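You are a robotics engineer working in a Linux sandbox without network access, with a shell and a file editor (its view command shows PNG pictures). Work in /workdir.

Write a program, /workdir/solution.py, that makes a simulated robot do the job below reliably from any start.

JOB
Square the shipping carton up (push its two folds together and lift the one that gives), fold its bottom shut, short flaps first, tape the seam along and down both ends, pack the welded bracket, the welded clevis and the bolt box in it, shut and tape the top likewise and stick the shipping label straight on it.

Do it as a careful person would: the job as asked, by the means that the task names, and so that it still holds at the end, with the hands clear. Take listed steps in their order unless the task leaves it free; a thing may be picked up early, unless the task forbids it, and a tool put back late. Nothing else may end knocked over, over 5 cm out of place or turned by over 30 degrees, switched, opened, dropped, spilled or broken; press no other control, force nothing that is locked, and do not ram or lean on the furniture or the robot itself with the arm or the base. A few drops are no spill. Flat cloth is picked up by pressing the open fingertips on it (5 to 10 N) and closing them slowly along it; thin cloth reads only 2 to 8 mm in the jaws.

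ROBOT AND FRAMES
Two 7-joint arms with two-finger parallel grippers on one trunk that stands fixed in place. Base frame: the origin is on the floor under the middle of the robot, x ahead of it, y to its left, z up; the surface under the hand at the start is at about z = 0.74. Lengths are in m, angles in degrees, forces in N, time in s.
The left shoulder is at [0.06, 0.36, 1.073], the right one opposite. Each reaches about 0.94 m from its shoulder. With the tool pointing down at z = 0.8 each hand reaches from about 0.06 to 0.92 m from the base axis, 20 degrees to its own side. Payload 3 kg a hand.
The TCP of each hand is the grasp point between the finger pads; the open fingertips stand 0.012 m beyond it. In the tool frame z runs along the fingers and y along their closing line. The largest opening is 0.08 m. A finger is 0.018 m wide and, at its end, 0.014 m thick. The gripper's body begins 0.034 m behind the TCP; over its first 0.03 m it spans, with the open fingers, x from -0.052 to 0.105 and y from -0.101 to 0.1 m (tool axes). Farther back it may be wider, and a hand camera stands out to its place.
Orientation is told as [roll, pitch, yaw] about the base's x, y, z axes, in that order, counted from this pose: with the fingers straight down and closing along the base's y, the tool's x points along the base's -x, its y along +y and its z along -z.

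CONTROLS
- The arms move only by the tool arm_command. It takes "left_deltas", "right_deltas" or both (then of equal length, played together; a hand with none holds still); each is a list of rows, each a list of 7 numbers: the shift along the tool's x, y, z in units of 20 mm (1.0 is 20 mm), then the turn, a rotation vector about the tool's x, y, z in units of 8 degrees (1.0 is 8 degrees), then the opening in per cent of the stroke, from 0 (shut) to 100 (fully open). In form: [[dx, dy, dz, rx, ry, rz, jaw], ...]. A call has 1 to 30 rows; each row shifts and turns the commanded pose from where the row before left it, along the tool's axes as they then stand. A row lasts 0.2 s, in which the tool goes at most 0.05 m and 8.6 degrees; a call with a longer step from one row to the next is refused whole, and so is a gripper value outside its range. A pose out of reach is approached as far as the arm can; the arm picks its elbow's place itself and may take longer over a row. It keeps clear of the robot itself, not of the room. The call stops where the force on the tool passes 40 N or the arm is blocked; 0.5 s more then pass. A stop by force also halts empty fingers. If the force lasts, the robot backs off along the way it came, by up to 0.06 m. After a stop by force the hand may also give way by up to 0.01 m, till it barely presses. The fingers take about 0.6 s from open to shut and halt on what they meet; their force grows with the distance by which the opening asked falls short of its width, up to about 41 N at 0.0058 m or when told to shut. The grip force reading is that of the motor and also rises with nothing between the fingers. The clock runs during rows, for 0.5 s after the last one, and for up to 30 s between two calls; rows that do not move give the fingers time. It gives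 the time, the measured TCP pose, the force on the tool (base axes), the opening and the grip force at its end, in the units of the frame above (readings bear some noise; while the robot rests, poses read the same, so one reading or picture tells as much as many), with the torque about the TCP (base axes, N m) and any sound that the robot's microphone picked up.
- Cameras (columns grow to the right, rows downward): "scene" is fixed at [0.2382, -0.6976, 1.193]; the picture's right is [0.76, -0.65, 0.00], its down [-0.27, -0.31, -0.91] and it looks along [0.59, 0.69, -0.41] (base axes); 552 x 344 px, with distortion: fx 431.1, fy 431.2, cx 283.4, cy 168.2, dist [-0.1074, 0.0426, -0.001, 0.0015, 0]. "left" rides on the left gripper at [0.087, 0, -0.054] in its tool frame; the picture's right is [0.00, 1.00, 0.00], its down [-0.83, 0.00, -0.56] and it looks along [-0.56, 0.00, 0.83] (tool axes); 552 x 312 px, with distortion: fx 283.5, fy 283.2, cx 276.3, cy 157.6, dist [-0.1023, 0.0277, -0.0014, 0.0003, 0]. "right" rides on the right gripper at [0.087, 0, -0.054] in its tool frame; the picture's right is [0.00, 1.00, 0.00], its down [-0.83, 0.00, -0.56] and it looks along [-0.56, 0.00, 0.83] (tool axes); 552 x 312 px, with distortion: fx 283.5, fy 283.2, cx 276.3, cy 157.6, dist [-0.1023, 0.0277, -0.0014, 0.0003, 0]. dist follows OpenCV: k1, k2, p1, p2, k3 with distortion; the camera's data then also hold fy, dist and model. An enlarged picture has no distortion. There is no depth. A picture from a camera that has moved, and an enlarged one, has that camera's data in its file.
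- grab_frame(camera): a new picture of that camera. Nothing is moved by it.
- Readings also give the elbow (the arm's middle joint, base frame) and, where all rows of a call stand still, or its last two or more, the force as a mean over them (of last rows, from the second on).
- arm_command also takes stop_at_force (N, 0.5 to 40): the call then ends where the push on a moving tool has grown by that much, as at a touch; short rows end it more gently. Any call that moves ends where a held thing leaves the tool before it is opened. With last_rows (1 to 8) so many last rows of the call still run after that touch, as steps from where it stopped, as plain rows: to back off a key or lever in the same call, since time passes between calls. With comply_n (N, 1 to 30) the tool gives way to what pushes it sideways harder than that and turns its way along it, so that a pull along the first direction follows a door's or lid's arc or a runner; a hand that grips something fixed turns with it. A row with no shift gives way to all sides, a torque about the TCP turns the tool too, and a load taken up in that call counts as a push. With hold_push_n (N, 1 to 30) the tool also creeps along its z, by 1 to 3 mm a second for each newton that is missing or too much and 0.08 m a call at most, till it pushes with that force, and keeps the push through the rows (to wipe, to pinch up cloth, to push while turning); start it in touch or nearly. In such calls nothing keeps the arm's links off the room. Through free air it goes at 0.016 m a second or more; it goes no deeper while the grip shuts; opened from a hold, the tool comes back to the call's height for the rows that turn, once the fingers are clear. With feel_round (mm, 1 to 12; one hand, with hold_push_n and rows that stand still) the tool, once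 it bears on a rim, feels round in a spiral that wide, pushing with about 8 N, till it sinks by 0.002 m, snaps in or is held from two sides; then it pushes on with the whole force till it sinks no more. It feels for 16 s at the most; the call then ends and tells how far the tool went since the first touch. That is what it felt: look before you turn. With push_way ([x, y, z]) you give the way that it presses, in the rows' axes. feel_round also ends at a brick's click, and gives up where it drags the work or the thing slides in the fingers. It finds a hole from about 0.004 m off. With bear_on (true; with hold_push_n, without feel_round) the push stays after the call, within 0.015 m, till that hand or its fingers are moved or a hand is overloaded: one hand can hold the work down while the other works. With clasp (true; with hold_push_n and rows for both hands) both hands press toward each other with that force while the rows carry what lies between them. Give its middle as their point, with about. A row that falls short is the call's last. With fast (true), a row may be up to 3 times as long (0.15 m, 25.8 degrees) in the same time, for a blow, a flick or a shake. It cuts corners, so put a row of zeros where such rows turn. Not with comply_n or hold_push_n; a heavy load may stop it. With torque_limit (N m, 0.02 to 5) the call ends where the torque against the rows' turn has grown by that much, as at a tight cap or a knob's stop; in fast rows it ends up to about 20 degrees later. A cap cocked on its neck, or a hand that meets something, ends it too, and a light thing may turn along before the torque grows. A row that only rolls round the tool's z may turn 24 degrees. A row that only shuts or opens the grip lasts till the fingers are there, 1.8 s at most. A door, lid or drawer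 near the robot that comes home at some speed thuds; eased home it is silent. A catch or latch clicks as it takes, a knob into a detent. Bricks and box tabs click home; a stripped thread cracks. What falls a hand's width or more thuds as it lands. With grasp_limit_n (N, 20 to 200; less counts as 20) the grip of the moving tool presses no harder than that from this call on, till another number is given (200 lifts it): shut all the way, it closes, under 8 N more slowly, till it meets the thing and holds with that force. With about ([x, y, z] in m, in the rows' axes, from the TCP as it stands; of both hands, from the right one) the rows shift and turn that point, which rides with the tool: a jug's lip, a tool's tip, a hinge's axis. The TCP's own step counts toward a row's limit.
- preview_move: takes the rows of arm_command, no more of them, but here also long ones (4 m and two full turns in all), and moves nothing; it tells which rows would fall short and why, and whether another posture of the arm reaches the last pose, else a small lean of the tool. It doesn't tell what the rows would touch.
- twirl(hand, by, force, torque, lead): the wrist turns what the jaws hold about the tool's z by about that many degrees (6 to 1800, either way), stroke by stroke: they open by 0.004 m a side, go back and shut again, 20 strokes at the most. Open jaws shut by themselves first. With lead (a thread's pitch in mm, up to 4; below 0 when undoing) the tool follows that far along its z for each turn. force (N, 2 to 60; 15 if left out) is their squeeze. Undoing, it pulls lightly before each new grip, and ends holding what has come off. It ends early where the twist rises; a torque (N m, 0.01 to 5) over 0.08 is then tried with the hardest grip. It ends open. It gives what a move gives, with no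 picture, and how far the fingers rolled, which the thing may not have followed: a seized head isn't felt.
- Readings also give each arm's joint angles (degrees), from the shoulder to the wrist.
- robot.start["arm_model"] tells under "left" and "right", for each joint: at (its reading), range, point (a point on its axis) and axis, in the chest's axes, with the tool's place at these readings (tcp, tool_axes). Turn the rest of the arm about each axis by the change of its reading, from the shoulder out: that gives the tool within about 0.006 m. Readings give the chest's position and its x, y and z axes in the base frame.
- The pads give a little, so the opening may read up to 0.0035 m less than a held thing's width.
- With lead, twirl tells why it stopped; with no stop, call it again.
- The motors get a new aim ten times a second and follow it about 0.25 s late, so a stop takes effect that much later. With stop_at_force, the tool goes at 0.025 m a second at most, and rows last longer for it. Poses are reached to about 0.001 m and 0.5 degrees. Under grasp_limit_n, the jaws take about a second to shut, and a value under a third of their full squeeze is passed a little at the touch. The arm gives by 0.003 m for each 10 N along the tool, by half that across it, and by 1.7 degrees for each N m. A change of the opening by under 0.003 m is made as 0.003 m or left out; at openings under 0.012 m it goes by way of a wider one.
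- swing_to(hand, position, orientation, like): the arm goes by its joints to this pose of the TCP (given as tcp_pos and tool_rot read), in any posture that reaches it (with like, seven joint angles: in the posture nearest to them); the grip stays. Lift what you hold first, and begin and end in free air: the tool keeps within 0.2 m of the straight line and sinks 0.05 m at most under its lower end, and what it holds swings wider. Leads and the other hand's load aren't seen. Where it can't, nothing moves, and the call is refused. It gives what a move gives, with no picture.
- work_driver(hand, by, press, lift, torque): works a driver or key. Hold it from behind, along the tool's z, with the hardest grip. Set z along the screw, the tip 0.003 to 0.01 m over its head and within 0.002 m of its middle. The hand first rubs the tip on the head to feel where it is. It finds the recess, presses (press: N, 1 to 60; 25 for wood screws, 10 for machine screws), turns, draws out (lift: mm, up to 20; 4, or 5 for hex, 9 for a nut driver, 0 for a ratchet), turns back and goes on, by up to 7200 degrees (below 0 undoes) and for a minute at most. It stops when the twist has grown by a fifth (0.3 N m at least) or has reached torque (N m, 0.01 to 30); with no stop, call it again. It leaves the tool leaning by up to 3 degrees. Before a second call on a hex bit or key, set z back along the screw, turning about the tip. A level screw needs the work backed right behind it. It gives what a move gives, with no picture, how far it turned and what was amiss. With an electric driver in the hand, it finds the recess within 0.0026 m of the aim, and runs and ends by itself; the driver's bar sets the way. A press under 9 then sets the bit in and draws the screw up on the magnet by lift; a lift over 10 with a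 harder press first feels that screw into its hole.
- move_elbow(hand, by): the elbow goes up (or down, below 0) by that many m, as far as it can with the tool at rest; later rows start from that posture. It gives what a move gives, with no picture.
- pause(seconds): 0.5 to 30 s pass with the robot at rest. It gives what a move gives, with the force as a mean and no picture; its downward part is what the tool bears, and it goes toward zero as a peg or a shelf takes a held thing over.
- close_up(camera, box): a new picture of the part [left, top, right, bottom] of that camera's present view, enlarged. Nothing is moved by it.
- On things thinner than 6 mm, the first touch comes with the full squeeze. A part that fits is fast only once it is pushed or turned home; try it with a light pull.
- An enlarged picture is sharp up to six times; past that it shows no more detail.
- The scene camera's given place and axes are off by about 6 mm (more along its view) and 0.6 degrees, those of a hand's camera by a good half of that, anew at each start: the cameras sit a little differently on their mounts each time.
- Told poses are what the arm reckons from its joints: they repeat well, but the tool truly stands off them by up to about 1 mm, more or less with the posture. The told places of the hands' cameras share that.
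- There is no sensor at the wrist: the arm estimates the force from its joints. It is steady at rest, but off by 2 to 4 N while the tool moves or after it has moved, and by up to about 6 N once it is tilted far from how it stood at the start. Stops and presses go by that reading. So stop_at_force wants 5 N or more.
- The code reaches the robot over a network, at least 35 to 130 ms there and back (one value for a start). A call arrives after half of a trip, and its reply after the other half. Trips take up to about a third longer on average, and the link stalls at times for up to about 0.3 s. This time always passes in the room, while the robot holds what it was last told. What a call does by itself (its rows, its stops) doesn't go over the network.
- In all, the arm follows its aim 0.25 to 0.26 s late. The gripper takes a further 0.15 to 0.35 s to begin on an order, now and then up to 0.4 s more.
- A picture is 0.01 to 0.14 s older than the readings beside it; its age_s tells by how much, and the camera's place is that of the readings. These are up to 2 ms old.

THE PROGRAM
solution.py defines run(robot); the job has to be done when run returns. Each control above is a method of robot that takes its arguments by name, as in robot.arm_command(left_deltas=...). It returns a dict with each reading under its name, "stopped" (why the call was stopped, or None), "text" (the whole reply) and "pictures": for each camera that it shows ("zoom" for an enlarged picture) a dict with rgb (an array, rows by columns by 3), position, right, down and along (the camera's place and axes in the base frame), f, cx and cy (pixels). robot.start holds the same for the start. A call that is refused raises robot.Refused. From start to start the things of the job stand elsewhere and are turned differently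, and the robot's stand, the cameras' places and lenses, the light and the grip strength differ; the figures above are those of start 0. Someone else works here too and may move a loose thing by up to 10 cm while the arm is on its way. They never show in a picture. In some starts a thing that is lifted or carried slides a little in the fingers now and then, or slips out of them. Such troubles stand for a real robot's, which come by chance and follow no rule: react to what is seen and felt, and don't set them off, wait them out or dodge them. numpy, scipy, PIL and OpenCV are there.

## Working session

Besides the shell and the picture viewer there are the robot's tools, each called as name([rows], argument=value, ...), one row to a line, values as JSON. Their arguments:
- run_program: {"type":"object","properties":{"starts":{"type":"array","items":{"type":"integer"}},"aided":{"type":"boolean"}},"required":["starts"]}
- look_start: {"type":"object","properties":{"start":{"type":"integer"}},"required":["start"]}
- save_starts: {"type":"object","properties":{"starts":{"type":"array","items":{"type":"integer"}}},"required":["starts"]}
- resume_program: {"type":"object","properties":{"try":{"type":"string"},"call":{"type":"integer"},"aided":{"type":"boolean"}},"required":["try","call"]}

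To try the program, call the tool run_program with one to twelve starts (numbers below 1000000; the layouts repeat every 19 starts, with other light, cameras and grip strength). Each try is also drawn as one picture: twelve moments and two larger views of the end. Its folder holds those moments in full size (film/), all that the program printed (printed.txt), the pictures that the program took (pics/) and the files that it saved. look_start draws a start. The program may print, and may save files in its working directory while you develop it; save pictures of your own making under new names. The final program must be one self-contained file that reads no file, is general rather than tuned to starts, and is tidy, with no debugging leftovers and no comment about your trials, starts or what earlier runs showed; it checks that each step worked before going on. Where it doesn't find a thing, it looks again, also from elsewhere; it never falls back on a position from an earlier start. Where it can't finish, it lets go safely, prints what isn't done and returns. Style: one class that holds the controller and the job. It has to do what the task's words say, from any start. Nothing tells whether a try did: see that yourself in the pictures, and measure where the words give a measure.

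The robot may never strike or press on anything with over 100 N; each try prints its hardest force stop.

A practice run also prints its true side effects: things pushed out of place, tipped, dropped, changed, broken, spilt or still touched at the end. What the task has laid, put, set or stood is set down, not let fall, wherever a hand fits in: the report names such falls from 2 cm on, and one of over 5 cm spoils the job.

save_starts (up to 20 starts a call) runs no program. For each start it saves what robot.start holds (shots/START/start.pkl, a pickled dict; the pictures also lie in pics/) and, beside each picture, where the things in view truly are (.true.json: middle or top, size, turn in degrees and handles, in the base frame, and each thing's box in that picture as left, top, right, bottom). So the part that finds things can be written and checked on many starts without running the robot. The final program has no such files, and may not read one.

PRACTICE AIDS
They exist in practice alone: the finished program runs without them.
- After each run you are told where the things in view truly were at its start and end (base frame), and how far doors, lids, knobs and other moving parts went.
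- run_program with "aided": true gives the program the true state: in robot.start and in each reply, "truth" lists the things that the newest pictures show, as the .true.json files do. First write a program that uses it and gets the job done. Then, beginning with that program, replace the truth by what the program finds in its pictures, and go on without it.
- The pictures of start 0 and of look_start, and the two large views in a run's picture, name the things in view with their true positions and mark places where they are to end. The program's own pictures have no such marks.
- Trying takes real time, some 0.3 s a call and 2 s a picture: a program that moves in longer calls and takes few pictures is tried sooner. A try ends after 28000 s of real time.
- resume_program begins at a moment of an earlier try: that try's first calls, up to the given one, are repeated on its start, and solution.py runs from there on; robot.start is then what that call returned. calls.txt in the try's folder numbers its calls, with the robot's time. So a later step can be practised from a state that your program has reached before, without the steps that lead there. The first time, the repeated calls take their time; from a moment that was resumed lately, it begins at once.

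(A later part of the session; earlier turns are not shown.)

```bash
cd /workdir; cat src/f_job*
```

```text
    # ------------------------------------------------------------------ squaring the carton up

    def work_spot(self):
        """Where the upright carton is worked on: in reach of both hands, and midway between the feeder and the gun."""
        return np.array([max(0.67, self.front_edge + 0.09), np.clip(self.midway, -0.27, -0.18), -8.0])

    def flat_spot(self):
        return np.array([self.front_edge + 0.075, max(self.midway - 0.005, -0.32), -90.0])

    def lay_out(self):
        """Draws the flat carton straight before the robot, where both hands reach its folds."""
        goal = self.flat_spot()
        self.clear_parts(goal[1] + 0.41)
        for _ in range(6):
            place = self.find_lying()
            miss = goal - place[:3]
            if np.all(np.abs(miss) < [0.009, 0.015, 3]):
                return
            # The card only turns with the fingertips while it slides, so a short way is given a bow.
            bow = np.array([0.0, np.clip(abs(miss[2]) * 0.003 - np.hypot(*miss[:2]) / 2, 0.0, 0.05)])
            poses = [(np.array([*(place[:2] + miss[:2] * 1.07 * share + bow * sin(180 * share)), TABLE + 0.018]),
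                      hand(place[2] + miss[2] * 1.15 * share + 270)) for share in np.linspace(0, 1, 12)]
            self.rest("left")
            self.jaw["right"] = 100
            self.travel({"right": raised(poses[0], 0.02)}, 0.9)
            self.go("right", poses[0], step=0.004)
            self.go("right", *poses[1:], step=0.01)
            self.shift("right", UP * 0.05, step=0.02)
        raise RuntimeError("the flat carton can't be drawn into reach")

    def open_tube(self):
        """Pushes the folds together, lifts the right one and takes it over the top, well past square."""
        x, y, heading, shear = self.places["carton"]
        along, shear = way(heading), max(shear, 2.0)
        fold = np.array([x, y, TABLE + 0.014]) - along * (LENGTH + WIDTH * cos(shear)) / 2 - way(heading + 90) * 0.008

        def poses(angle, squeeze):
            away = max(0.0, 0.041 - 0.058 * cos(angle) / sin(angle)) - squeeze * max(0.0, cos(angle))
            left = fold - along * (0.008 + away) if anchored else fold - along * 0.075 + UP * 0.18
            right = fold + along * (LENGTH + 0.0105) + (WIDTH - squeeze) * (along * cos(angle) + UP * sin(angle))
            return (left, hand(heading + 180, 6)), (right, hand(heading, 6))

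        anchored = True
        self.jaw = dict.fromkeys(SIGN, 55)
        self.travel({side: raised(pose, 0.05) for side, pose in zip(SIGN, poses(shear, -0.007))}, 0.98)
        if self.go_both(poses(shear, -0.007), stop_at_force=12):
            raise RuntimeError("a finger came down on the carton")
        self.go_both(poses(shear, 0.0), step=0.002)
        angle, squeeze = shear, 0.0
        schedule = [(2, 12), (2.5, 22), (5, 24), (10, 24), (15, 22), (20, 20), (27, 16), (34, 14),
                    *[(goal, 13) for goal in range(41, 98, 7)],
                    (103, 12), (111, 10), (120, 8), (130, 6), (137, 5), (110, 5), (95, 4)]
        for goal, force in schedule:
            if goal < shear:
                continue
            push = self.force("right") @ (along * cos(angle) + UP * sin(angle))
            harder = np.clip((force - push) / 2200, -0.006, 0.008)
            self.go_both(*[poses(angle + (goal - angle) * t, squeeze + harder * t) for t in (0.25, 0.5, 0.75, 1)])
            angle, squeeze = goal, squeeze + harder
            if angle == 34 and np.linalg.norm(self.pose("right")[0] - self.pose("left")[0]) > 0.377:
                self.go_both(*[poses(back, squeeze) for back in np.linspace(34, 2, 12)], poses(2, -0.007), step=0.01)
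                raise RuntimeError("the fold doesn't give")
            if angle == 97:
                anchored = False
                self.go("left", shifted(self.aim["left"], -along * 0.006), poses(angle, squeeze)[0], step=0.03)
        self.shift("right", along * 0.005 + UP * 0.03, step=0.005)

    def stand_up(self):
        """Clasps the lying tube by its ends and stands it on its top flaps; the hands stay clear of the feeder."""
        def hold(centre, gap, roll, azimuth=90):
            return clasp(centre, azimuth, gap, roll, 48)

        x, y, heading, _ = self.places["carton"]
        start = np.array([x, y, TABLE + 0.085]) - way(heading + 90) * 0.018
        ahead = self.front_edge + 0.105
        end = np.array([ahead, max(self.work_spot()[1], 0.26 - np.sqrt(0.765 ** 2 - (ahead - 0.08) ** 2)),
                        ON_FLAPS + 0.0175])
        high = [1, 1, 0] * end + UP * 0.925
        self.jaw = dict.fromkeys(SIGN, 55)
        self.travel(dict(zip(SIGN, hold(start + UP * 0.06, 0.144, -33, heading + 180))), 0.98)
        self.go_both(hold(start, 0.129, -33, heading + 180))
        self.go_both(hold(start, 0.108, -33, heading + 180), step=0.003)
        self.go_both(hold(start + UP * 0.09, 0.108, -33, heading + 180), hold(high, 0.108, -33), step=0.02)
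        self.go_both(*[hold(high, 0.108, roll) for roll in range(-27, 58, 6)])
        self.go_both(hold(end, 0.108, 57), step=0.01)
        self.level, self.places["carton"] = ON_FLAPS, np.array([ahead - 0.007, end[1], -90.0, 90.0])
        self.go_both(hold(end, 0.128, 57), step=0.005)
        self.go_both(hold(end + UP * 0.05, 0.134, 45), hold(end + UP * 0.14, 0.154, 0))

    def stands(self):
        """Whether the tube has come to stand; else notes where it lies."""
        if self.level:
            with suppress(RuntimeError):
                self.find_standing((0, 0))
                return True
        self.level = None
        self.find_lying()
        return False

    def square_up(self):
        self.lay_out()
        self.repeat(self.open_tube, lambda: self.find_lying()[3] > 70)
        self.repeat(self.stand_up, self.stands, 3)

    # ------------------------------------------------------------------ folding the flaps

    def on_short(self, sign, angle, gap, radius=0.052, y=0.0):
        return on_flap(self.at(sign * (LENGTH + BOARD) / 2, y, SHORT_HINGE - LONG_HINGE),
                       sign * way(self.heading), angle, radius, gap)

    def on_long(self, sign, angle, gap, radius, x=0.0):
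        return on_flap(self.at(x, sign * (WIDTH + BOARD) / 2), sign * way(self.heading + 90), angle, radius, gap)

    def push_long(self, sign, angle, gap=0.0):
        """The pose that pushes the left (+1) or right (-1) long flap to this angle."""
        rotation = hand(self.heading + 90 * sign, np.interp(angle, (-30, 0), (35, 52)))
        return touch(rotation, *self.on_long(sign, angle, gap, np.interp(angle, (0, 55), (0.069, 0.047))))

    def crease_both_shorts(self):
        """Folds both short flaps of the crosswise tube well over at once, so that they stay leaning in."""
        def poses(angle, gap=0.0):
            rotations = {sign: hand(self.heading + 22 - 90 * sign) for sign in (-1, 1)}
            return [touch(rotation, *self.on_short(sign, angle, gap),
                          -np.sign(sign * rotation[:, 1] @ way(self.heading)))
                    for sign, rotation in rotations.items()]

        self.jaw = dict.fromkeys(SIGN, 100)
        self.travel(dict(zip(SIGN, poses(0, 0.013))), 1.07)
        self.go_both(poses(0), step=0.01)
        self.go_both(*[poses(angle) for angle in range(5, 121, 5)])
        self.go_both(*[poses(angle, 0.003) for angle in range(111, 54, -8)])
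        self.go_both([raised(pose, 0.08) for pose in poses(55, 0.003)])

    def turn_carton(self):
        """Pinches the near long flap and slides the tube round to the work spot, its seam pointing away."""
        start, goal = self.places["carton"][:3], self.work_spot()
        arm = -way(start[2] + 90) * (WIDTH + BOARD) / 2
        steps = [start, (start[0], goal[1], start[2]),
                 *np.linspace((start[0], goal[1], start[2]), (start[0], *goal[1:]), 17), goal]
        poses = [(np.array([x, y, 0.972]) + turn(UP, heading - start[2]) @ arm, hand(heading))
                 for x, y, heading in steps]
        self.rest("left")
        self.jaw["right"] = 40
        self.travel({"right": raised(poses[0], 0.05)})
        self.go("right", poses[0], step=0.02)
        self.grip("right", 0)
        self.go("right", *poses[1:], step=0.01)
        self.places["carton"] = np.array([*goal, 90.0])
        self.grip("right", 60)
        self.shift("right", UP * 0.07)

    def tuck_longs(self, start):
        """Holds the short flaps down till the left long flap is over them, and then brings the right one over."""
        between = self.at(0, -0.046, -0.008), hand(self.heading - 90)
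        self.jaw = dict.fromkeys(SIGN, 100)
        self.travel({"left": raised(self.push_long(1, start, 0.03), 0.1), "right": raised(between, 0.14)})
        self.go_both((self.push_long(1, start, 0.01), raised(between, 0.07)), step=0.02)
        self.go("right", between, step=0.008)
        self.go("left", *[self.push_long(1, angle) for angle in np.arange(start, 65, 4)])
        self.go_both(*[(self.push_long(1, 64 + 4 * k), raised(between, 0.033 * k)) for k in (1, 2, 3, 4)])
        self.go("right", raised(self.push_long(-1, start, 0.03), 0.1), self.push_long(-1, start, 0.02),
                step=0.025, jaw=60)
        self.go("right", *[self.push_long(-1, angle) for angle in np.arange(start, 81, 4)], step=0.008)

    def catch_longs(self):
        """Brings both long flaps most of the way down again from where they have sprung back to."""
        self.jaw = {"left": 100, "right": 60}
        self.travel({side: self.push_long(sign, 12, 0.012) for side, sign in SIGN.items()})
        self.go_both(*[(self.push_long(1, angle), self.push_long(-1, angle)) for angle in range(12, 81, 4)])

    def hold_longs(self):
        """Presses the long flaps home and leaves the left hand holding both, at the near end of the seam."""
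        self.go_both(*[(self.push_long(1, angle), self.push_long(-1, angle)) for angle in (85, 89, 93)])
        self.press("right", self.push_long(-1, 93), 9)
        self.go("left", *[self.push_long(1, angle, 0.003) for angle in (80, 65, 50, 35, 18)])
        self.go("left", raised(self.push_long(1, 18, 0.01), 0.02), jaw=0)
        slanted = hand(self.heading + 150, 25)
        finger = np.sign(slanted[:, 1] @ way(self.heading + 90))
        self.go("left", *[touch(slanted, *self.on_long(1, angle, gap, 0.056, -0.07), finger, 0)
                          for angle, gap in [(18, 0.012), *((angle, 0) for angle in range(18, 89, 5))]])
        across = self.at(-0.075, 0, 0.002) - slanted @ [0.009, 0, 0.012], slanted
        self.go("left", raised(across, 0.001), jaw=45, step=0.005)
        self.press("left", across, 12)
        self.shift("right", [0, -0.02, 0.1], step=0.02)

    def in_place(self, *stands, sides=SIGN):
        """Whether the upright carton is found at the work spot."""
        self.find_standing(*stands, sides=sides)
        return np.all(np.abs(self.work_spot() - self.places["carton"][:3]) < [0.014, 0.03, 6])

    def fold_bottom(self):
        self.repeat(self.crease_both_shorts, lambda: self.find_standing((58, 0), (0, 0))[::2].min() > 25)
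        self.repeat(self.turn_carton, lambda: self.in_place((58, 0)))
        self.tuck_longs(0)
        self.hold_longs()

    def crease_each_short(self):
        """Folds the short flaps of the packed carton well over in turn, while the left hand holds its rim."""
        def pose(sign, angle, gap=0.0):
            return touch(hand(self.heading + 180),
                         *self.on_short(sign, angle, gap, np.interp(angle, (0, 50), (0.066, 0.052)), -0.025))

        rim = touch(hand(self.heading + 90, 45), self.at(0, 0.074, 0.002), UP)
        self.rest("left", "right")
        self.jaw = {"left": 5, "right": 60}
        self.travel({"left": raised(rim, 0.01)})
        self.go("left", raised(rim, -0.009), step=0.004)
        for sign in (-1, 1):
            self.travel({"right": pose(sign, 0, 0.012)}, 0.96)
            self.go("right", *[pose(sign, angle) for angle in range(0, 121, 5)])
            self.go("right", *[pose(sign, angle, 0.004) for angle in range(107, 54, -13)])
        self.go_both([raised(self.aim[side], 0.1) for side in SIGN])

    def raise_longs(self):
        """Brings the spread long flaps upright, from where they spring back only a little."""
        def poses(outward, gap=0.0):
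            if outward < 35:
                return [touch(hand(self.heading + 90 * sign, 35), *self.on_long(sign, -outward, gap, 0.066))
                        for sign in (1, -1)]
            rotations = {sign: hand(self.heading + 90 * sign, 35) for sign in (1, -1)}
            return [(self.on_long(sign, -outward, -BOARD / 2, FLAP)[0] + sign * way(self.heading + 90) * (gap - 0.001)
                     - rotation @ [-0.009, 0, 0.003], rotation) for sign, rotation in rotations.items()]

        self.jaw = dict.fromkeys(SIGN, 80)
        self.travel(dict(zip(SIGN, poses(78, 0.013))), 0.97, step=0.03)
        self.go_both(*[poses(outward) for outward in np.linspace(78, 0, 20)])
        self.go_both(*[poses(outward, outward / 4400) for outward in np.linspace(6, 35, 6)])
        self.go_both([raised(pose, 0.08) for pose in poses(35, 0.008)])

    def fold_top(self):
        self.repeat(self.crease_each_short, lambda: self.find_standing((60, -75), (0, -75))[::2].min() > 25)
        self.repeat(self.raise_longs, lambda: self.find_standing((60, -27), (60, -75))[1::2].min() > -42)
        self.tuck_longs(-32)
        self.hold_longs()

    # ------------------------------------------------------------------ taping

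    def gun_pose(self, x, h, pitch, normal=90, force=0.0, point=ROLLER, y=0.0):
        """The pose that puts a point of the gun at (x, h) over the seam and presses with force against the normal."""
        outward = np.array([cos(normal), sin(normal)])
        frame = np.array([[-sin(pitch), cos(pitch)], [cos(pitch), sin(pitch)]])
        lever = frame @ (point - [self.gun_slide, 0])
        across = np.array([-lever[1], lever[0]])
        give = force * (0.00042 * outward + 0.022 * across * (across @ outward))
        x, h = np.array([x, h]) - give - lever
        rotation = axes(UP * cos(pitch) - way(self.heading) * sin(pitch), way(self.heading + 90))
        return self.at(x, y, h + 0.0005), turn(rotation[:, 1], -GUN_LEAN) @ rotation

    def grip_handle(self, grasp):
        self.jaw["right"] = 100
        self.travel({"right": raised(grasp, 0.06)}, 0.92)
        if self.go("right", grasp, stop_at_force=12) or abs(self.grip("right", 0) - HANDLE) > 0.003:
            raise RuntimeError("the tape gun's handle isn't in the jaws")

    @staticmethod
    def gun_grasp(place):
        return placed([GUN_GRIP], place)[0], hand(place[2] + 180, GUN_LEAN)

    def take_gun(self):
        """Grips the gun by its handle and lifts it."""
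        grasp = self.gun_grasp(self.places["gun"])
        self.grip_handle(grasp)
        self.carried, self.gun_slide = ("right", "gun", grasp), 0.0
        self.shift("right", UP * 0.03, step=0.015)
< truncated lines 265-401 >
...-2, 0), pose(-0.046, 6, 0), *rolling, pose(0, 4, 6), pose(0.002, -2, 0),
                step=0.006)
        self.gun_slide = 0.006

    def cut_tape(self):
        """Tips the gun till its blade bites, so high that the roller stays on the tape just laid."""
        for pitch, force in ((41, 8), (41, 12), (38, 10), (44, 14)):
            h = self.gun_sag() - 0.022
            self.go("right", self.gun_pose(-0.121, h, pitch, point=BLADE), step=0.006)
            self.go("right", self.gun_pose(-LENGTH / 2 - BOARD, h, pitch, 180, force, BLADE), step=0.003)
            if self.heard("snap"):
                return

    def draw_tape(self):
        """Rolls the tape up the far end, along the seam and down the near end, and cuts it there."""
        gun = self.gun_pose
        self.go("right", *self.gun_route(), gun(0.14, -0.046, 5))
        self.go("right", gun(0.133, -0.046, 5), step=0.01)
        if self.state["right_gripper_force"] > 23.5:
            self.tape_end(1, 5)
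        else:
            self.tape_far_end_twisting()
        self.go("right", gun(0.129, -0.002, 5), gun(0.129, 0.012, 5), gun(0.122, 0.021, 5), gun(0.106, 0.021, 5),
                step=0.006)
        self.go("right", gun(0.106, 0.014, 5), step=0.003)
        expected = self.aim["right"][0][2]
        depth = self.press("right", self.aim["right"], 5)
        slid = max(self.pose("right")[0][2] - expected, -self.gun_slide)
        self.gun_slide, top = self.gun_slide + slid, 0.014 - depth - slid
        self.go("right", gun(0, top, 5), step=0.008)
        hold = touch(hand(self.heading + 90, 45), *self.on_long(1, 90, 0, 0.027))
        self.shift("left", UP * 0.03, step=0.01)
        self.go("left", shifted(self.aim["left"], way(self.heading + 90) * 0.06), raised(hold, 0.03), jaw=100)
        self.go("left", raised(hold, -0.001), step=0.01)
        self.press("left", hold, 18)
        self.go("right", gun(-0.106, top, 10), step=0.008)
        self.go("right", gun(-0.108, 0.02, 14), gun(-0.122, 0.022, 25), gun(-0.136, 0.014, 35), gun(-0.139, -0.002, 48),
                gun(-0.136, -0.008, 55), step=0.008)
        self.tape_end(-1, 60)
        self.cut_tape()
        self.go("right", gun(-0.14, -0.05, 42), gun(-0.145, 0.03, 25), step=0.015)

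    def return_gun(self):
        home = shifted(self.carried[2], -way(self.gun_home[2]) * self.gun_slide)
        self.go("right", self.gun_pose(-0.03, 0.06, 15, y=-0.03), self.gun_pose(0.05, 0.05, 20, y=-0.17),
                self.beside_carton(), raised(home, 0.05))
        self.set_down(home)
        self.gun_home = None

    def taped(self):
        """Whether tape shows all along the seam and down both ends."""
        self.find_standing((90, 90), (90, 35))
        views = self.view_standing(0, SIGN)
        self.rest("left")
        for sign in (1, -1):
            views += self.look(right=(self.at(sign * 0.085, 0), self.heading + 90 - 90 * sign, CAMERA_TILT, 0.17))
        track = [(x, BOARD, UP) for x in np.linspace(-0.095, 0.095, 14)]
        track += [(sign * (LENGTH / 2 + BOARD), h, sign * way(self.heading))
                  for sign in (1, -1) for h in (-0.016, -0.03, -0.044)]
        for x, h, outward in track:
            points = np.array([self.at(x, y, h) for y in (-0.04, -0.012, 0.012, 0.04)])
            sheen = 0.3 * (h < 0)  # Tape is redder than card; on the ends, which few views show, its glare counts too.
            across = [self.sample(view, view["tint"][..., 0] + sheen * np.log(view["light"]), points)
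                      for view in views if (view["origin"] - points[0]) @ outward > 0.02]
            if not any(values @ [-1, 1, 1, -1] > 0.11 for values in across):
                return False
        return True

    def holds_flaps(self):
        return np.linalg.norm(self.aim["left"][0] - self.at(-0.075, 0)) < 0.05

    def tape_once(self):
        if not (self.holds_flaps() and self.in_place((90, 90), sides=["right"])):
            self.restore_gun()
            self.centre_carton()
            self.catch_longs()
            self.hold_longs()
            self.find_standing((90, 90), sides=["right"])
        self.gun_home = self.find("gun", "right")
        if not self.holds_flaps() or self.flaps.min() < 72:
            raise RuntimeError("the flaps have sprung up")
        self.take_gun()
        self.draw_tape()
        self.return_gun()
        self.shift("left", UP * 0.08)

    def tape(self):
        self.repeat(self.tape_once, self.taped, 6)
        if self.gun_home is not None:
            with suppress(RuntimeError):
                self.restore_gun()
            self.centre_carton()

    # ------------------------------------------------------------------ packing

    def astride(self):
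        return [(self.at(0, 0.22 * sign, 0.12), hand(180 + 55 * sign)) for sign in SIGN.values()]

    def clasp_walls(self, centre):
        """Comes down on both sides of the upright carton and clasps its long walls."""
        def hold(height, gap):
            return clasp(centre + UP * height, self.heading + 90, gap, 0, -60)

        self.rest("left", "right")
        self.jaw = dict.fromkeys(SIGN, 60)
        self.travel(dict(zip(SIGN, self.astride())))
        self.go_both(hold(0.15, 0.14), hold(0, 0.095))
        self.go_both(hold(0, 0.072), step=0.003)

    def unclasp(self, place, level):
        """Lets go of the carton at that place."""
        self.level, self.places["carton"] = level, np.array([*place, 90.0])
        for aside, up, step in ((0.028, 0, 0.005), (0.03, 0.15, 0.045)):
            self.go_both([shifted(self.aim[side], way(self.heading + 90) * aside * sign + UP * up)
                          for side, sign in SIGN.items()], step=step)

    def slide_carton(self, goal):
        """Clasps the upright carton and slides it to (x, y, heading), by the way that keeps nearer the robot."""
        near, far = sorted((self.places["carton"][:2], goal[:2]), key=lambda place: place[0])
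        self.clasp_walls(self.at(0, 0, -0.02))
        self.go_both(*[clasp(np.array([x, y, self.at(0, 0, -0.018)[2]]), goal[2] + 90, 0.072, 0, -60)
                       for x, y in ((near[0], far[1]), goal[:2])], step=0.008)
        self.unclasp(goal, self.level)
        self.go_both(self.astride())
        self.rest("left")

    def centre_carton(self):
        def centred():
            return self.in_place((87, 35), (90, 90))

        if not centred():
            self.repeat(lambda: self.slide_carton(self.work_spot()), centred, 3)

    def flip(self):
        """Clasps the carton by its long walls and turns it end over end onto its taped bottom."""
        goal = self.work_spot()
        start = self.at(0.02, 0) * [1, 1, 0] + UP * 0.845
        high, end = (np.array([*goal[:2], height]) - way(goal[2]) * 0.02 for height in (0.945, 0.827))

        def hold(centre, roll, heading=goal[2]):
            return clasp(centre, heading + 90, 0.072, -roll, np.interp(roll, (0, 90, 120, 180), (-60, -80, -90, -135)))

        self.clasp_walls(start)
        self.go_both(hold(start + UP * 0.05, 0, self.heading), hold(high, 0), step=0.02)
        self.go_both(*[hold(high, roll) for roll in range(5, 181, 5)])
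        self.go_both(hold(end + UP * 0.02, 180), step=0.015)
        self.go_both(hold(end - UP * 0.004, 180), step=0.003, stop_at_force=6)
        self.unclasp(goal, ON_BOTTOM)

    def spread(self):
        """Bends both long flaps far out, so that a hand can come down on the rim."""
        def poses(outward, gap=0.0):
            contacts = {sign: self.on_long(sign, -outward, -BOARD - gap, 0.058, -0.022) for sign in (1, -1)}
            return [touch(hand(self.heading + 90 * sign, 22), point, -normal)
                    for sign, (point, normal) in contacts.items()]

        self.jaw = dict.fromkeys(SIGN, 80)
        self.travel(dict(zip(SIGN, poses(0, 0.012))), 0.98, step=0.03)
        self.go_both(*[poses(outward) for outward in range(0, 146, 5)])
        self.go_both(*[poses(outward) for outward in range(138, 84, -7)])
        self.go_both([raised(pose, 0.08) for pose in poses(89)])

    def put_in(self, name):
        """Brings a part into the right hand's reach, takes it and lowers it into its corner of the carton."""
        for _ in range(4):
            self.find(name, "left" if self.places[name][1] > 0.15 else "right")
            if self.best_grasp("right", name, self.places[name], True) is None:
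                self.relay(name, self.places["carton"][1] + 0.28)
                continue
            self.rest("left")
            if self.pick("right", name, True) is not None:
                break
        else:
            raise RuntimeError(f"the {name} can't be brought into reach")
        x, y, azimuth, hang = CORNERS[name]
        width = self.state["right_width"]
        pose = self.at(x, np.sign(y) * min(abs(y), 0.047 - width / 2), -0.036), hand(self.heading + azimuth)
        beside, over = self.at(x / 2, 0.19, hang + 0.042), self.at(x, 0.04, hang + 0.02)
        self.travel({"right": (beside, pose[1])}, beside[2], step=0.035)
        self.go("right", (over, pose[1]), *[raised(pose, height) for height in (0.04, 0.02, 0.013, 0.008, 0.004, 0)])
        self.carried = None
        self.grip("right", min(100, (width + 0.01) / 0.0008))
        self.shift("right", UP * 0.17, step=0.03)

    def packed(self, name):
        """Whether the part shows on the carton's floor."""
        self.find_standing((0, -75))
        self.rest("left")
        view, = self.look(right=(self.at(0, 0, -0.08), self.heading + 180, 8, 0.32))
        inside = self.paint(view, placed([block((-0.1, 0.1), (-0.06, 0.06), (0, 0.04))], self.places["carton"]))
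        return bool(self.blobs(self.colour(view, name) * inside))

    def turn_over(self):
        self.flip()
        self.find_standing((0, 0))
        self.repeat(self.spread, lambda: self.find_standing((0, -75), (0, 0))[1::2].max() < -60, 3)

    def pack(self):
        for name in PARTS:
            self.repeat(lambda: self.put_in(name), lambda: self.packed(name), 7)
            del self.places[name]

    # ------------------------------------------------------------------ labelling

    def take_label(self):
        """Pinches the label's free end and peels it off the feeder."""
        x, y, heading = self.find("feeder", "left")
        grasp = pinch(np.array([x, y, TABLE + LABEL_HEIGHT + 0.003]) - way(heading) * PANEL / 2, heading, 36, 0.022)
        self.jaw["left"] = 90
        self.travel({"left": shifted(grasp, -way(heading) * 0.07 + UP * 0.06)})
        self.go("left", shifted(grasp, -way(heading) * 0.05), step=0.02)
        if self.go("left", grasp, stop_at_force=9):
            raise RuntimeError("a finger met the feeder")
        self.grip("left", 0)
        self.go("left", *[shifted(grasp, -way(heading) * back + UP * up)
                          for back, up in ((0.005, 0.02), (0.015, 0.05), (0.03, 0.12))],
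                step=0.01)

    def has_label(self):
        """Whether the label is felt between the fingers or, since it is so thin, is at least gone from the feeder."""
        if self.state["left_width"] > 0.00015:
            return self.state["left_width"] < 0.002
        x, y, heading = self.places["feeder"]
        view, = self.look(left=((x, y, TABLE + 0.07), 180 + heading, 35, 0.25))
        patches, = placed([block((0.0, 0.02, 0.04), (-0.03, -0.02, 0.02, 0.03), [LABEL_HEIGHT])], self.places["feeder"])
        return np.nanmean(self.sample(view, self.colour(view, "label"), patches)) < 0.25

    def lay_label(self):
        """Lays the label along the seam, far end first; the right hand pins that end while the left one lets go."""
        def pose(slope):
            hinge = self.at(1.5 * PANEL, 0, 0.002) + 2 * PANEL * (UP * sin(slope) - way(self.heading) * cos(slope))
            return pinch(hinge, self.heading, np.interp(slope, (0, 50), (55, 33)), 0.024)

        pin = touch(hand(self.heading - 75, 45), self.at(0.036, -0.02, 0.002), UP)
        beside = shifted(pin, UP * 0.04 - way(self.heading + 90) * 0.1)
        self.jaw = dict.fromkeys(SIGN, 0)
        self.travel({"right": beside}, 0.98)
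        self.go("left", raised(pose(50), 0.06))
        self.go("left", raised(pose(50), 0.01), step=0.02)
        self.go("left", *[pose(slope) for slope in range(50, -1, -5)], step=0.005)
        self.go("right", raised(pin, 0.012), step=0.02)
        idle = self.force("right")[2]
        self.go("right", raised(pin, -0.002), step=0.004)
        self.press("right", self.aim["right"], idle + 10)
        self.grip("left", 12)
        self.shift("left", -0.036 * self.aim["left"][1][:, 2], step=0.004)
        self.shift("left", [-0.03, 0, 0.06])
        self.go("right", raised(pin, 0.02), beside, step=0.02)
        self.rest("left")

    def rub_label(self):
        self.jaw["right"] = 50
        for panel in (1, 0, -1):
            middle = np.array([*self.places["label"][:2], self.at(0, 0, 0.002)[2]]) + way(self.heading) * panel * PANEL
            pad = touch(hand(self.heading + 180), middle, UP)
            self.travel({"right": raised(pad, 0.006)}, 0.88, step=0.02)
            self.go("right", raised(pad, -0.005), step=0.002)
        self.shift("right", UP * 0.05, step=0.02)

    def labelled(self):
        """Whether the label shows on the carton's top; notes its place."""
        views = self.look(right=(self.at(0, 0), self.heading + 180, 10, 0.24))
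        guesses = [(*self.at(x, y)[:2], self.heading + turned)
                   for x in (0, -0.03, 0.03) for y in (0, -0.02, 0.02) for turned in (0, -20, 20)]
        top = self.at(0, 0, 0.002)[2]
        self.places["label"], match = self.search(views, "label", lambda place: placed(SHAPES["label"], place, top),
                                                  guesses, (0.03, 0.03, 10))
        return match > 0.6

    def label(self):
        self.rest("right")
        self.repeat(self.take_label, self.has_label)
        self.repeat(self.lay_label, self.labelled, 3)
        self.rub_label()
        if not self.labelled() or abs(self.places["label"][2] - self.heading) > 5:
            raise RuntimeError("the label doesn't sit straight")

    def steps(self):
        return [("look round", self.survey), ("square the carton up", self.square_up),
                ("fold the bottom shut", self.fold_bottom), ("tape the bottom", self.tape),
                ("turn the carton over", self.turn_over), ("pack the parts", self.pack),
                ("fold the top shut", self.fold_top), ("tape the top", self.tape), ("stick the label on", self.label)]

    def work(self):
        steps = self.steps()
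        for index, (_, step) in enumerate(steps):
            try:
                step()
            except Exception as trouble:
                print(f"Stopped, since {trouble}. Not done: " + ", ".join(name for name, _ in steps[index:]))
                self.let_go()
                return
        self.rest("left", "right")


def run(robot):
    Packer(robot).work()
```

View /workdir/out/a.png

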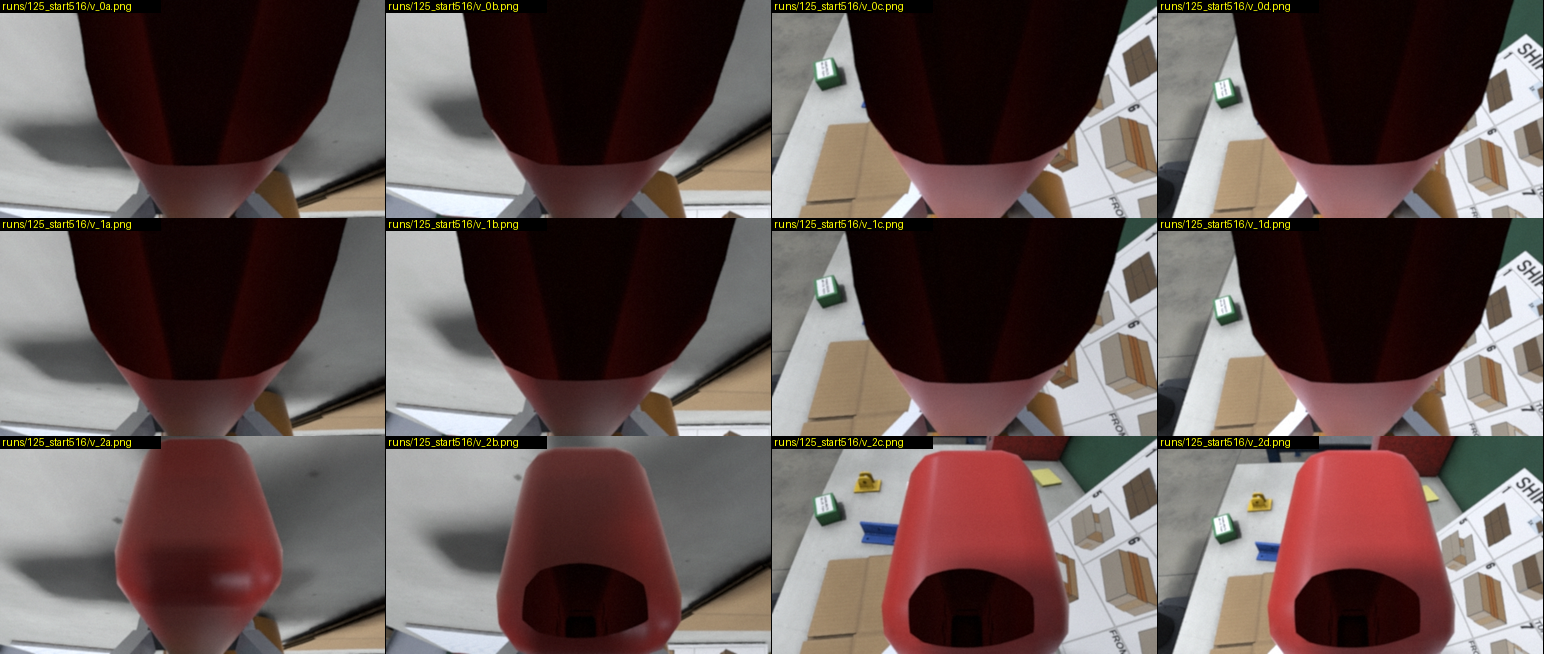

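View /workdir/out/b.png

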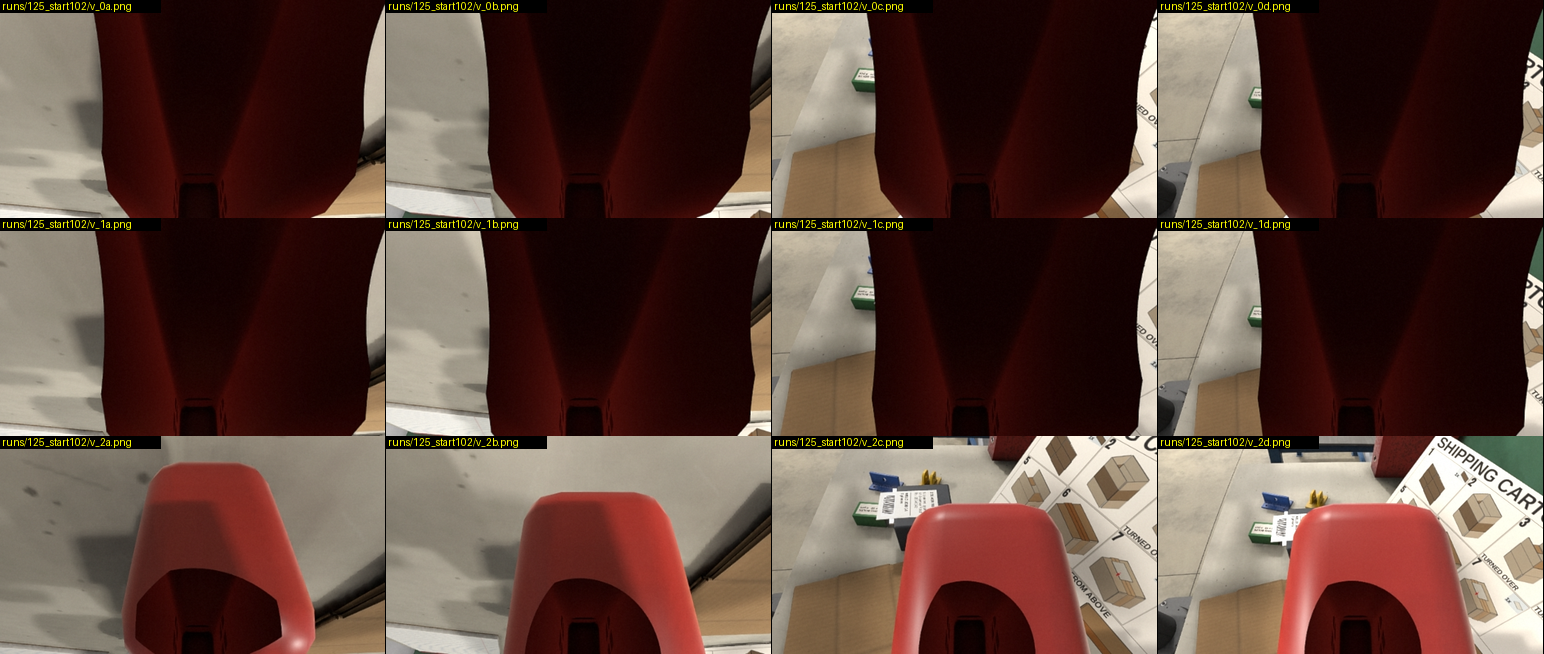

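```bash
cd /workdir; sed -n 258,405p src/f_job*; grep PIC runs/125_start*/log.txt
```

```text
    def take_gun(self):
        """Grips the gun by its handle and lifts it."""
        grasp = self.gun_grasp(self.places["gun"])
        self.grip_handle(grasp)
        self.carried, self.gun_slide = ("right", "gun", grasp), 0.0
        self.shift("right", UP * 0.03, step=0.015)

    def carry_gun_home(self):
        home = self.gun_grasp(self.gun_home)
        self.take_gun()
        self.travel({"right": raised(home, 0.03)}, 0.0, step=0.03)
        self.set_down(home)
        self.places["gun"] = self.gun_home

    def draw_gun(self, path, jaw, azimuth, spin=0.0):
        """Presses the fingertips on the gun's roll and draws it along the path as far as some stance reaches."""
        def stroke(azimuth, lean):
            poses = [touch(hand(azimuth + spin * share * (lean == 0), lean), point, UP)
                     for point, share in zip(path, np.linspace(-0.5, 0.5, len(path)))]
            return list(takewhile(lambda pose: self.room("right", pose, "gun") > -0.005, poses))

        stances = (azimuth, 0), (270, 0), (200, 25), (240, 25), (270, 25), (375, -55), (350, -55)
        poses = max((stroke(*stance) for stance in stances), key=len)
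        if len(poses) < 2:
            raise RuntimeError("the tape gun lies out of reach")
        self.draw("right", "gun", poses, jaw)

    def tip_gun(self):
        """Topples a gun that stands on edge toward its place, by drawing at the leading edge of its roll's top."""
        rim, heading = placed([GUN_ROLL], self.places["gun"], TABLE + 0.072)[0], self.places["gun"][2]
        aside = way(heading + 90) * np.sign(way(heading + 90)[:2] @ (self.gun_home[:2] - [0.1, 0.05] - rim[:2]))
        self.draw_gun([rim + aside * length for length in np.linspace(0.02, 0.1, 5)], 0, heading + 180)

    def make_way(self, point):
        """Slides the carton to the left if the right forearm would meet it in reaching for a point behind it."""
        x, y, heading = self.places["carton"][:3]
        shoulder = SHOULDER["right"]
        aside = shoulder[1] + (point[1] - shoulder[1]) * (x + 0.11 - shoulder[0]) / (point[0] - shoulder[0]) + 0.17
        if point[0] < x + 0.11 or aside < y + 0.02:
            return
        outline = block(np.linspace(-0.116, 0.116, 9), np.linspace(-0.08, 0.08, 7), [0.02])
        for ahead in np.arange(x, self.front_edge + 0.05, -0.01):
            swept = np.vstack([placed([outline], (ahead, left, heading))[0] for left in np.linspace(y, aside, 8)[2:]])
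            if self.clearance(swept, "carton", "gun") > 0.01:
                self.slide_carton((ahead, aside, heading))
                return
        raise RuntimeError("the tape gun lies behind the carton, out of reach")

    def drag_gun(self):
        """Slides the lying gun toward its place; once it is close, it is turned too, which takes a bow in the way."""
        start, goal = (placed([GUN_ROLL], place, TABLE + 0.029)[0] for place in (self.places["gun"], self.gun_home))
        outward = (goal - SHOULDER["right"]) * [1, 1, 0]
        goal = goal - outward * max(0.0, 1 - 0.76 / np.linalg.norm(outward))
        close = np.linalg.norm(goal - start) < 0.12
        spin = np.clip(wrap(self.gun_home[2] - self.places["gun"][2]), -100, 100) if close else 0.0
        bow = way(180) * abs(spin) * 0.001
        self.draw_gun([start + (goal - start) * [t ** 2, t, 0] + bow * sin(180 * t) for t in np.linspace(0, 1, 9)],
                      50, 200, spin)

    def turn_gun_over(self):
        """Lifts the upturned gun by its tail, so that it hangs, gives it a half turn and lays it down again."""
        tail, heading = placed([np.array([-0.138, 0.036, 0.029])], self.places["gun"])[0], self.places["gun"][2]
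        head = np.minimum(tail + way(heading) * 0.288, [0.84, 1, 1])
        arc = [(head + 0.288 * (UP * sin(slope) - way(heading) * cos(slope)), hand(heading + 180, 35))
               for slope in range(70, -1, -5)]
        self.grip_handle((tail, hand(heading + 360, -30)))
        self.go("right", (arc[2][0], hand(heading + 360, -30)), step=0.03)
        self.travel({"right": raised(arc[0], 0.02)}, 1.07)
        self.go("right", *arc, step=0.015)
        self.grip("right", 60)
        self.shift("right", UP * 0.1)

    def restore_gun(self):
        """Brings a gun that has slipped back to where it was taken from, hub up."""
        def near(distance, angle):
            miss = self.gun_home - self.places["gun"]
            return np.hypot(*miss[:2]) < distance and abs(wrap(miss[2])) < angle

        def mend():
            lie = self.tipped.get("gun")
            self.make_way(placed([GUN_ROLL], self.places["gun"])[0])
            if lie is None and self.room("right", self.gun_grasp(self.places["gun"]), "gun") > 0.003:
                self.carry_gun_home()
            elif lie == "upturned" and near(0.08, 25):
                self.turn_gun_over()
            elif lie == "on edge":
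                self.tip_gun()
            else:
                self.drag_gun()

        def restored():
            self.find("gun", "right")
            return near(0.025, 12) and "gun" not in self.tipped

        if self.gun_home is not None and not restored():
            self.repeat(mend, restored, 12)
        self.gun_home = None

    def gun_route(self):
        """Poses that stand the gun up beside the carton and take it round to the far end, with its head low."""
        start, facing = self.carried[2]
        corners = [self.gun_pose(x, 0, 5, y=y) for x, y in ((0.06, -0.17), (0.145, -0.13), (0.145, 0))]
        bulk = np.vstack(placed(BOUNDS["gun"], self.places["gun"])) - start
        spin = Rotation.from_matrix(corners[0][1] @ facing.T).as_rotvec()
        route = []
        for share in np.linspace(0.125, 1, 8):
            rotation = Rotation.from_rotvec(spin * share).as_matrix()
            height = TABLE + 0.025 - (bulk @ rotation[2]).min()
            route.append((np.array([*(start + (corners[0][0] - start) * share)[:2], height]), rotation @ facing))
        return route + [raised(corner, height - corner[0][2]) for corner in corners[1:]]

    def beside_carton(self):
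        """The pose through which the gun passes between lying flat and standing over the seam."""
        return self.at(0.03, -0.26) * [1, 1, 0] + UP * 0.98, self.gun_pose(0, 0, 45)[1]

    def gun_sag(self):
        """How far the gun's head has sunk by prying the jaws open."""
        return 5 * np.clip(self.state["right_width"] - HANDLE, 0, 0.0015)

    def tape_end(self, sign, pitch):
        """Rolls the tape onto the far (+1) or near (-1) end in short strokes, each till the tape is heard to run."""
        # Going down, the roller would catch on the wall's upper edge, so there it only dabs.
        strokes = {1: [(-0.047, -0.042), (-0.033, -0.024), (-0.014, -0.003)],
                   -1: [(-0.009, -0.009), (-0.02, -0.031), (-0.037, -0.046)]}
        deeper = 0.0
        for begin, end in strokes[sign]:
            for more in (0.0, 0.0025, 0.0025):
                deeper = min(deeper + more, 0.006)
                x = sign * (LENGTH / 2 + BOARD + ROLLER_RADIUS - deeper)
                self.go("right", *[self.gun_pose(x, h + self.gun_sag(), pitch, 90 - 90 * sign, force)
                                   for h, force in ((begin, -8), (begin, 6), (end, 10), (end, -8))], step=0.004)
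                if self.heard("rip"):
                    break

    def tape_far_end_twisting(self):
        """One stroke while the wrist twists on: a weak grip bears more while it is pried. The gun slides a little."""
        def pose(h, force, twist):
            position, rotation = self.gun_pose(LENGTH / 2 + BOARD + ROLLER_RADIUS, h, 8, 0, force)
            return position, rotation @ turn(UP, twist)

        rolling = [pose(h, 10, np.interp(h, (-0.044, -0.038, 0.0), (2, 6, 13)))
                   for h in (-0.044, -0.041, *np.linspace(-0.038, 0, 8))]
        self.go("right", pose(-0.046, -2, 0), pose(-0.046, 6, 0), *rolling, pose(0, 4, 6), pose(0.002, -2, 0),
                step=0.006)
        self.gun_slide = 0.006

    def cut_tape(self):
runs/125_start102/log.txt:PIC 0a 5 0.0219 32.6
runs/125_start102/log.txt:PIC 0b 6 0.0219 32.9
runs/125_start102/log.txt:PIC 0c 7 0.0219 33.1
runs/125_start102/log.txt:PIC 0d 8 0.0219 32.9
runs/125_start102/log.txt:PIC 1a 10 0.0219 33.2
runs/125_start102/log.txt:PIC 1b 11 0.0219 33.2
runs/125_start102/log.txt:PIC 1c 12 0.0219 33.1
runs/125_start102/log.txt:PIC 1d 13 0.0219 32.6
runs/125_start102/log.txt:PIC 2a 15 0.0219 33.1
runs/125_start102/log.txt:PIC 2b 16 0.0219 32.8
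runs/125_start102/log.txt:PIC 2c 17 0.0219 32.8
runs/125_start102/log.txt:PIC 2d 18 0.0219 33.3
runs/125_start516/log.txt:PIC 0a 5 0.022 35.9
runs/125_start516/log.txt:PIC 0b 6 0.022 35.5
runs/125_start516/log.txt:PIC 0c 7 0.022 36.0
runs/125_start516/log.txt:PIC 0d 8 0.022 35.7
runs/125_start516/log.txt:PIC 1a 10 0.022 35.7
runs/125_start516/log.txt:PIC 1b 11 0.022 36.2
runs/125_start516/log.txt:PIC 1c 12 0.022 37.0
runs/125_start516/log.txt:PIC 1d 13 0.022 36.1
runs/125_start516/log.txt:PIC 2a 15 0.022 36.4
runs/125_start516/log.txt:PIC 2b 16 0.022 35.6
runs/125_start516/log.txt:PIC 2c 17 0.022 36.4
runs/125_start516/log.txt:PIC 2d 18 0.022 36.1
runs/125_start518/log.txt:PIC 0a 5 0.0218 20.6
runs/125_start518/log.txt:PIC 0b 6 0.0218 20.9
runs/125_start518/log.txt:PIC 0c 7 0.0218 21.1
runs/125_start518/log.txt:PIC 0d 8 0.0218 20.8
runs/125_start518/log.txt:PIC 1a 10 0.0218 21.1
runs/125_start518/log.txt:PIC 1b 11 0.0218 21.3
runs/125_start518/log.txt:PIC 1c 12 0.0218 21.0
runs/125_start518/log.txt:PIC 1d 13 0.0218 20.8
runs/125_start518/log.txt:PIC 2a 15 0.0218 21.3
runs/125_start518/log.txt:PIC 2b 16 0.0218 20.9
```

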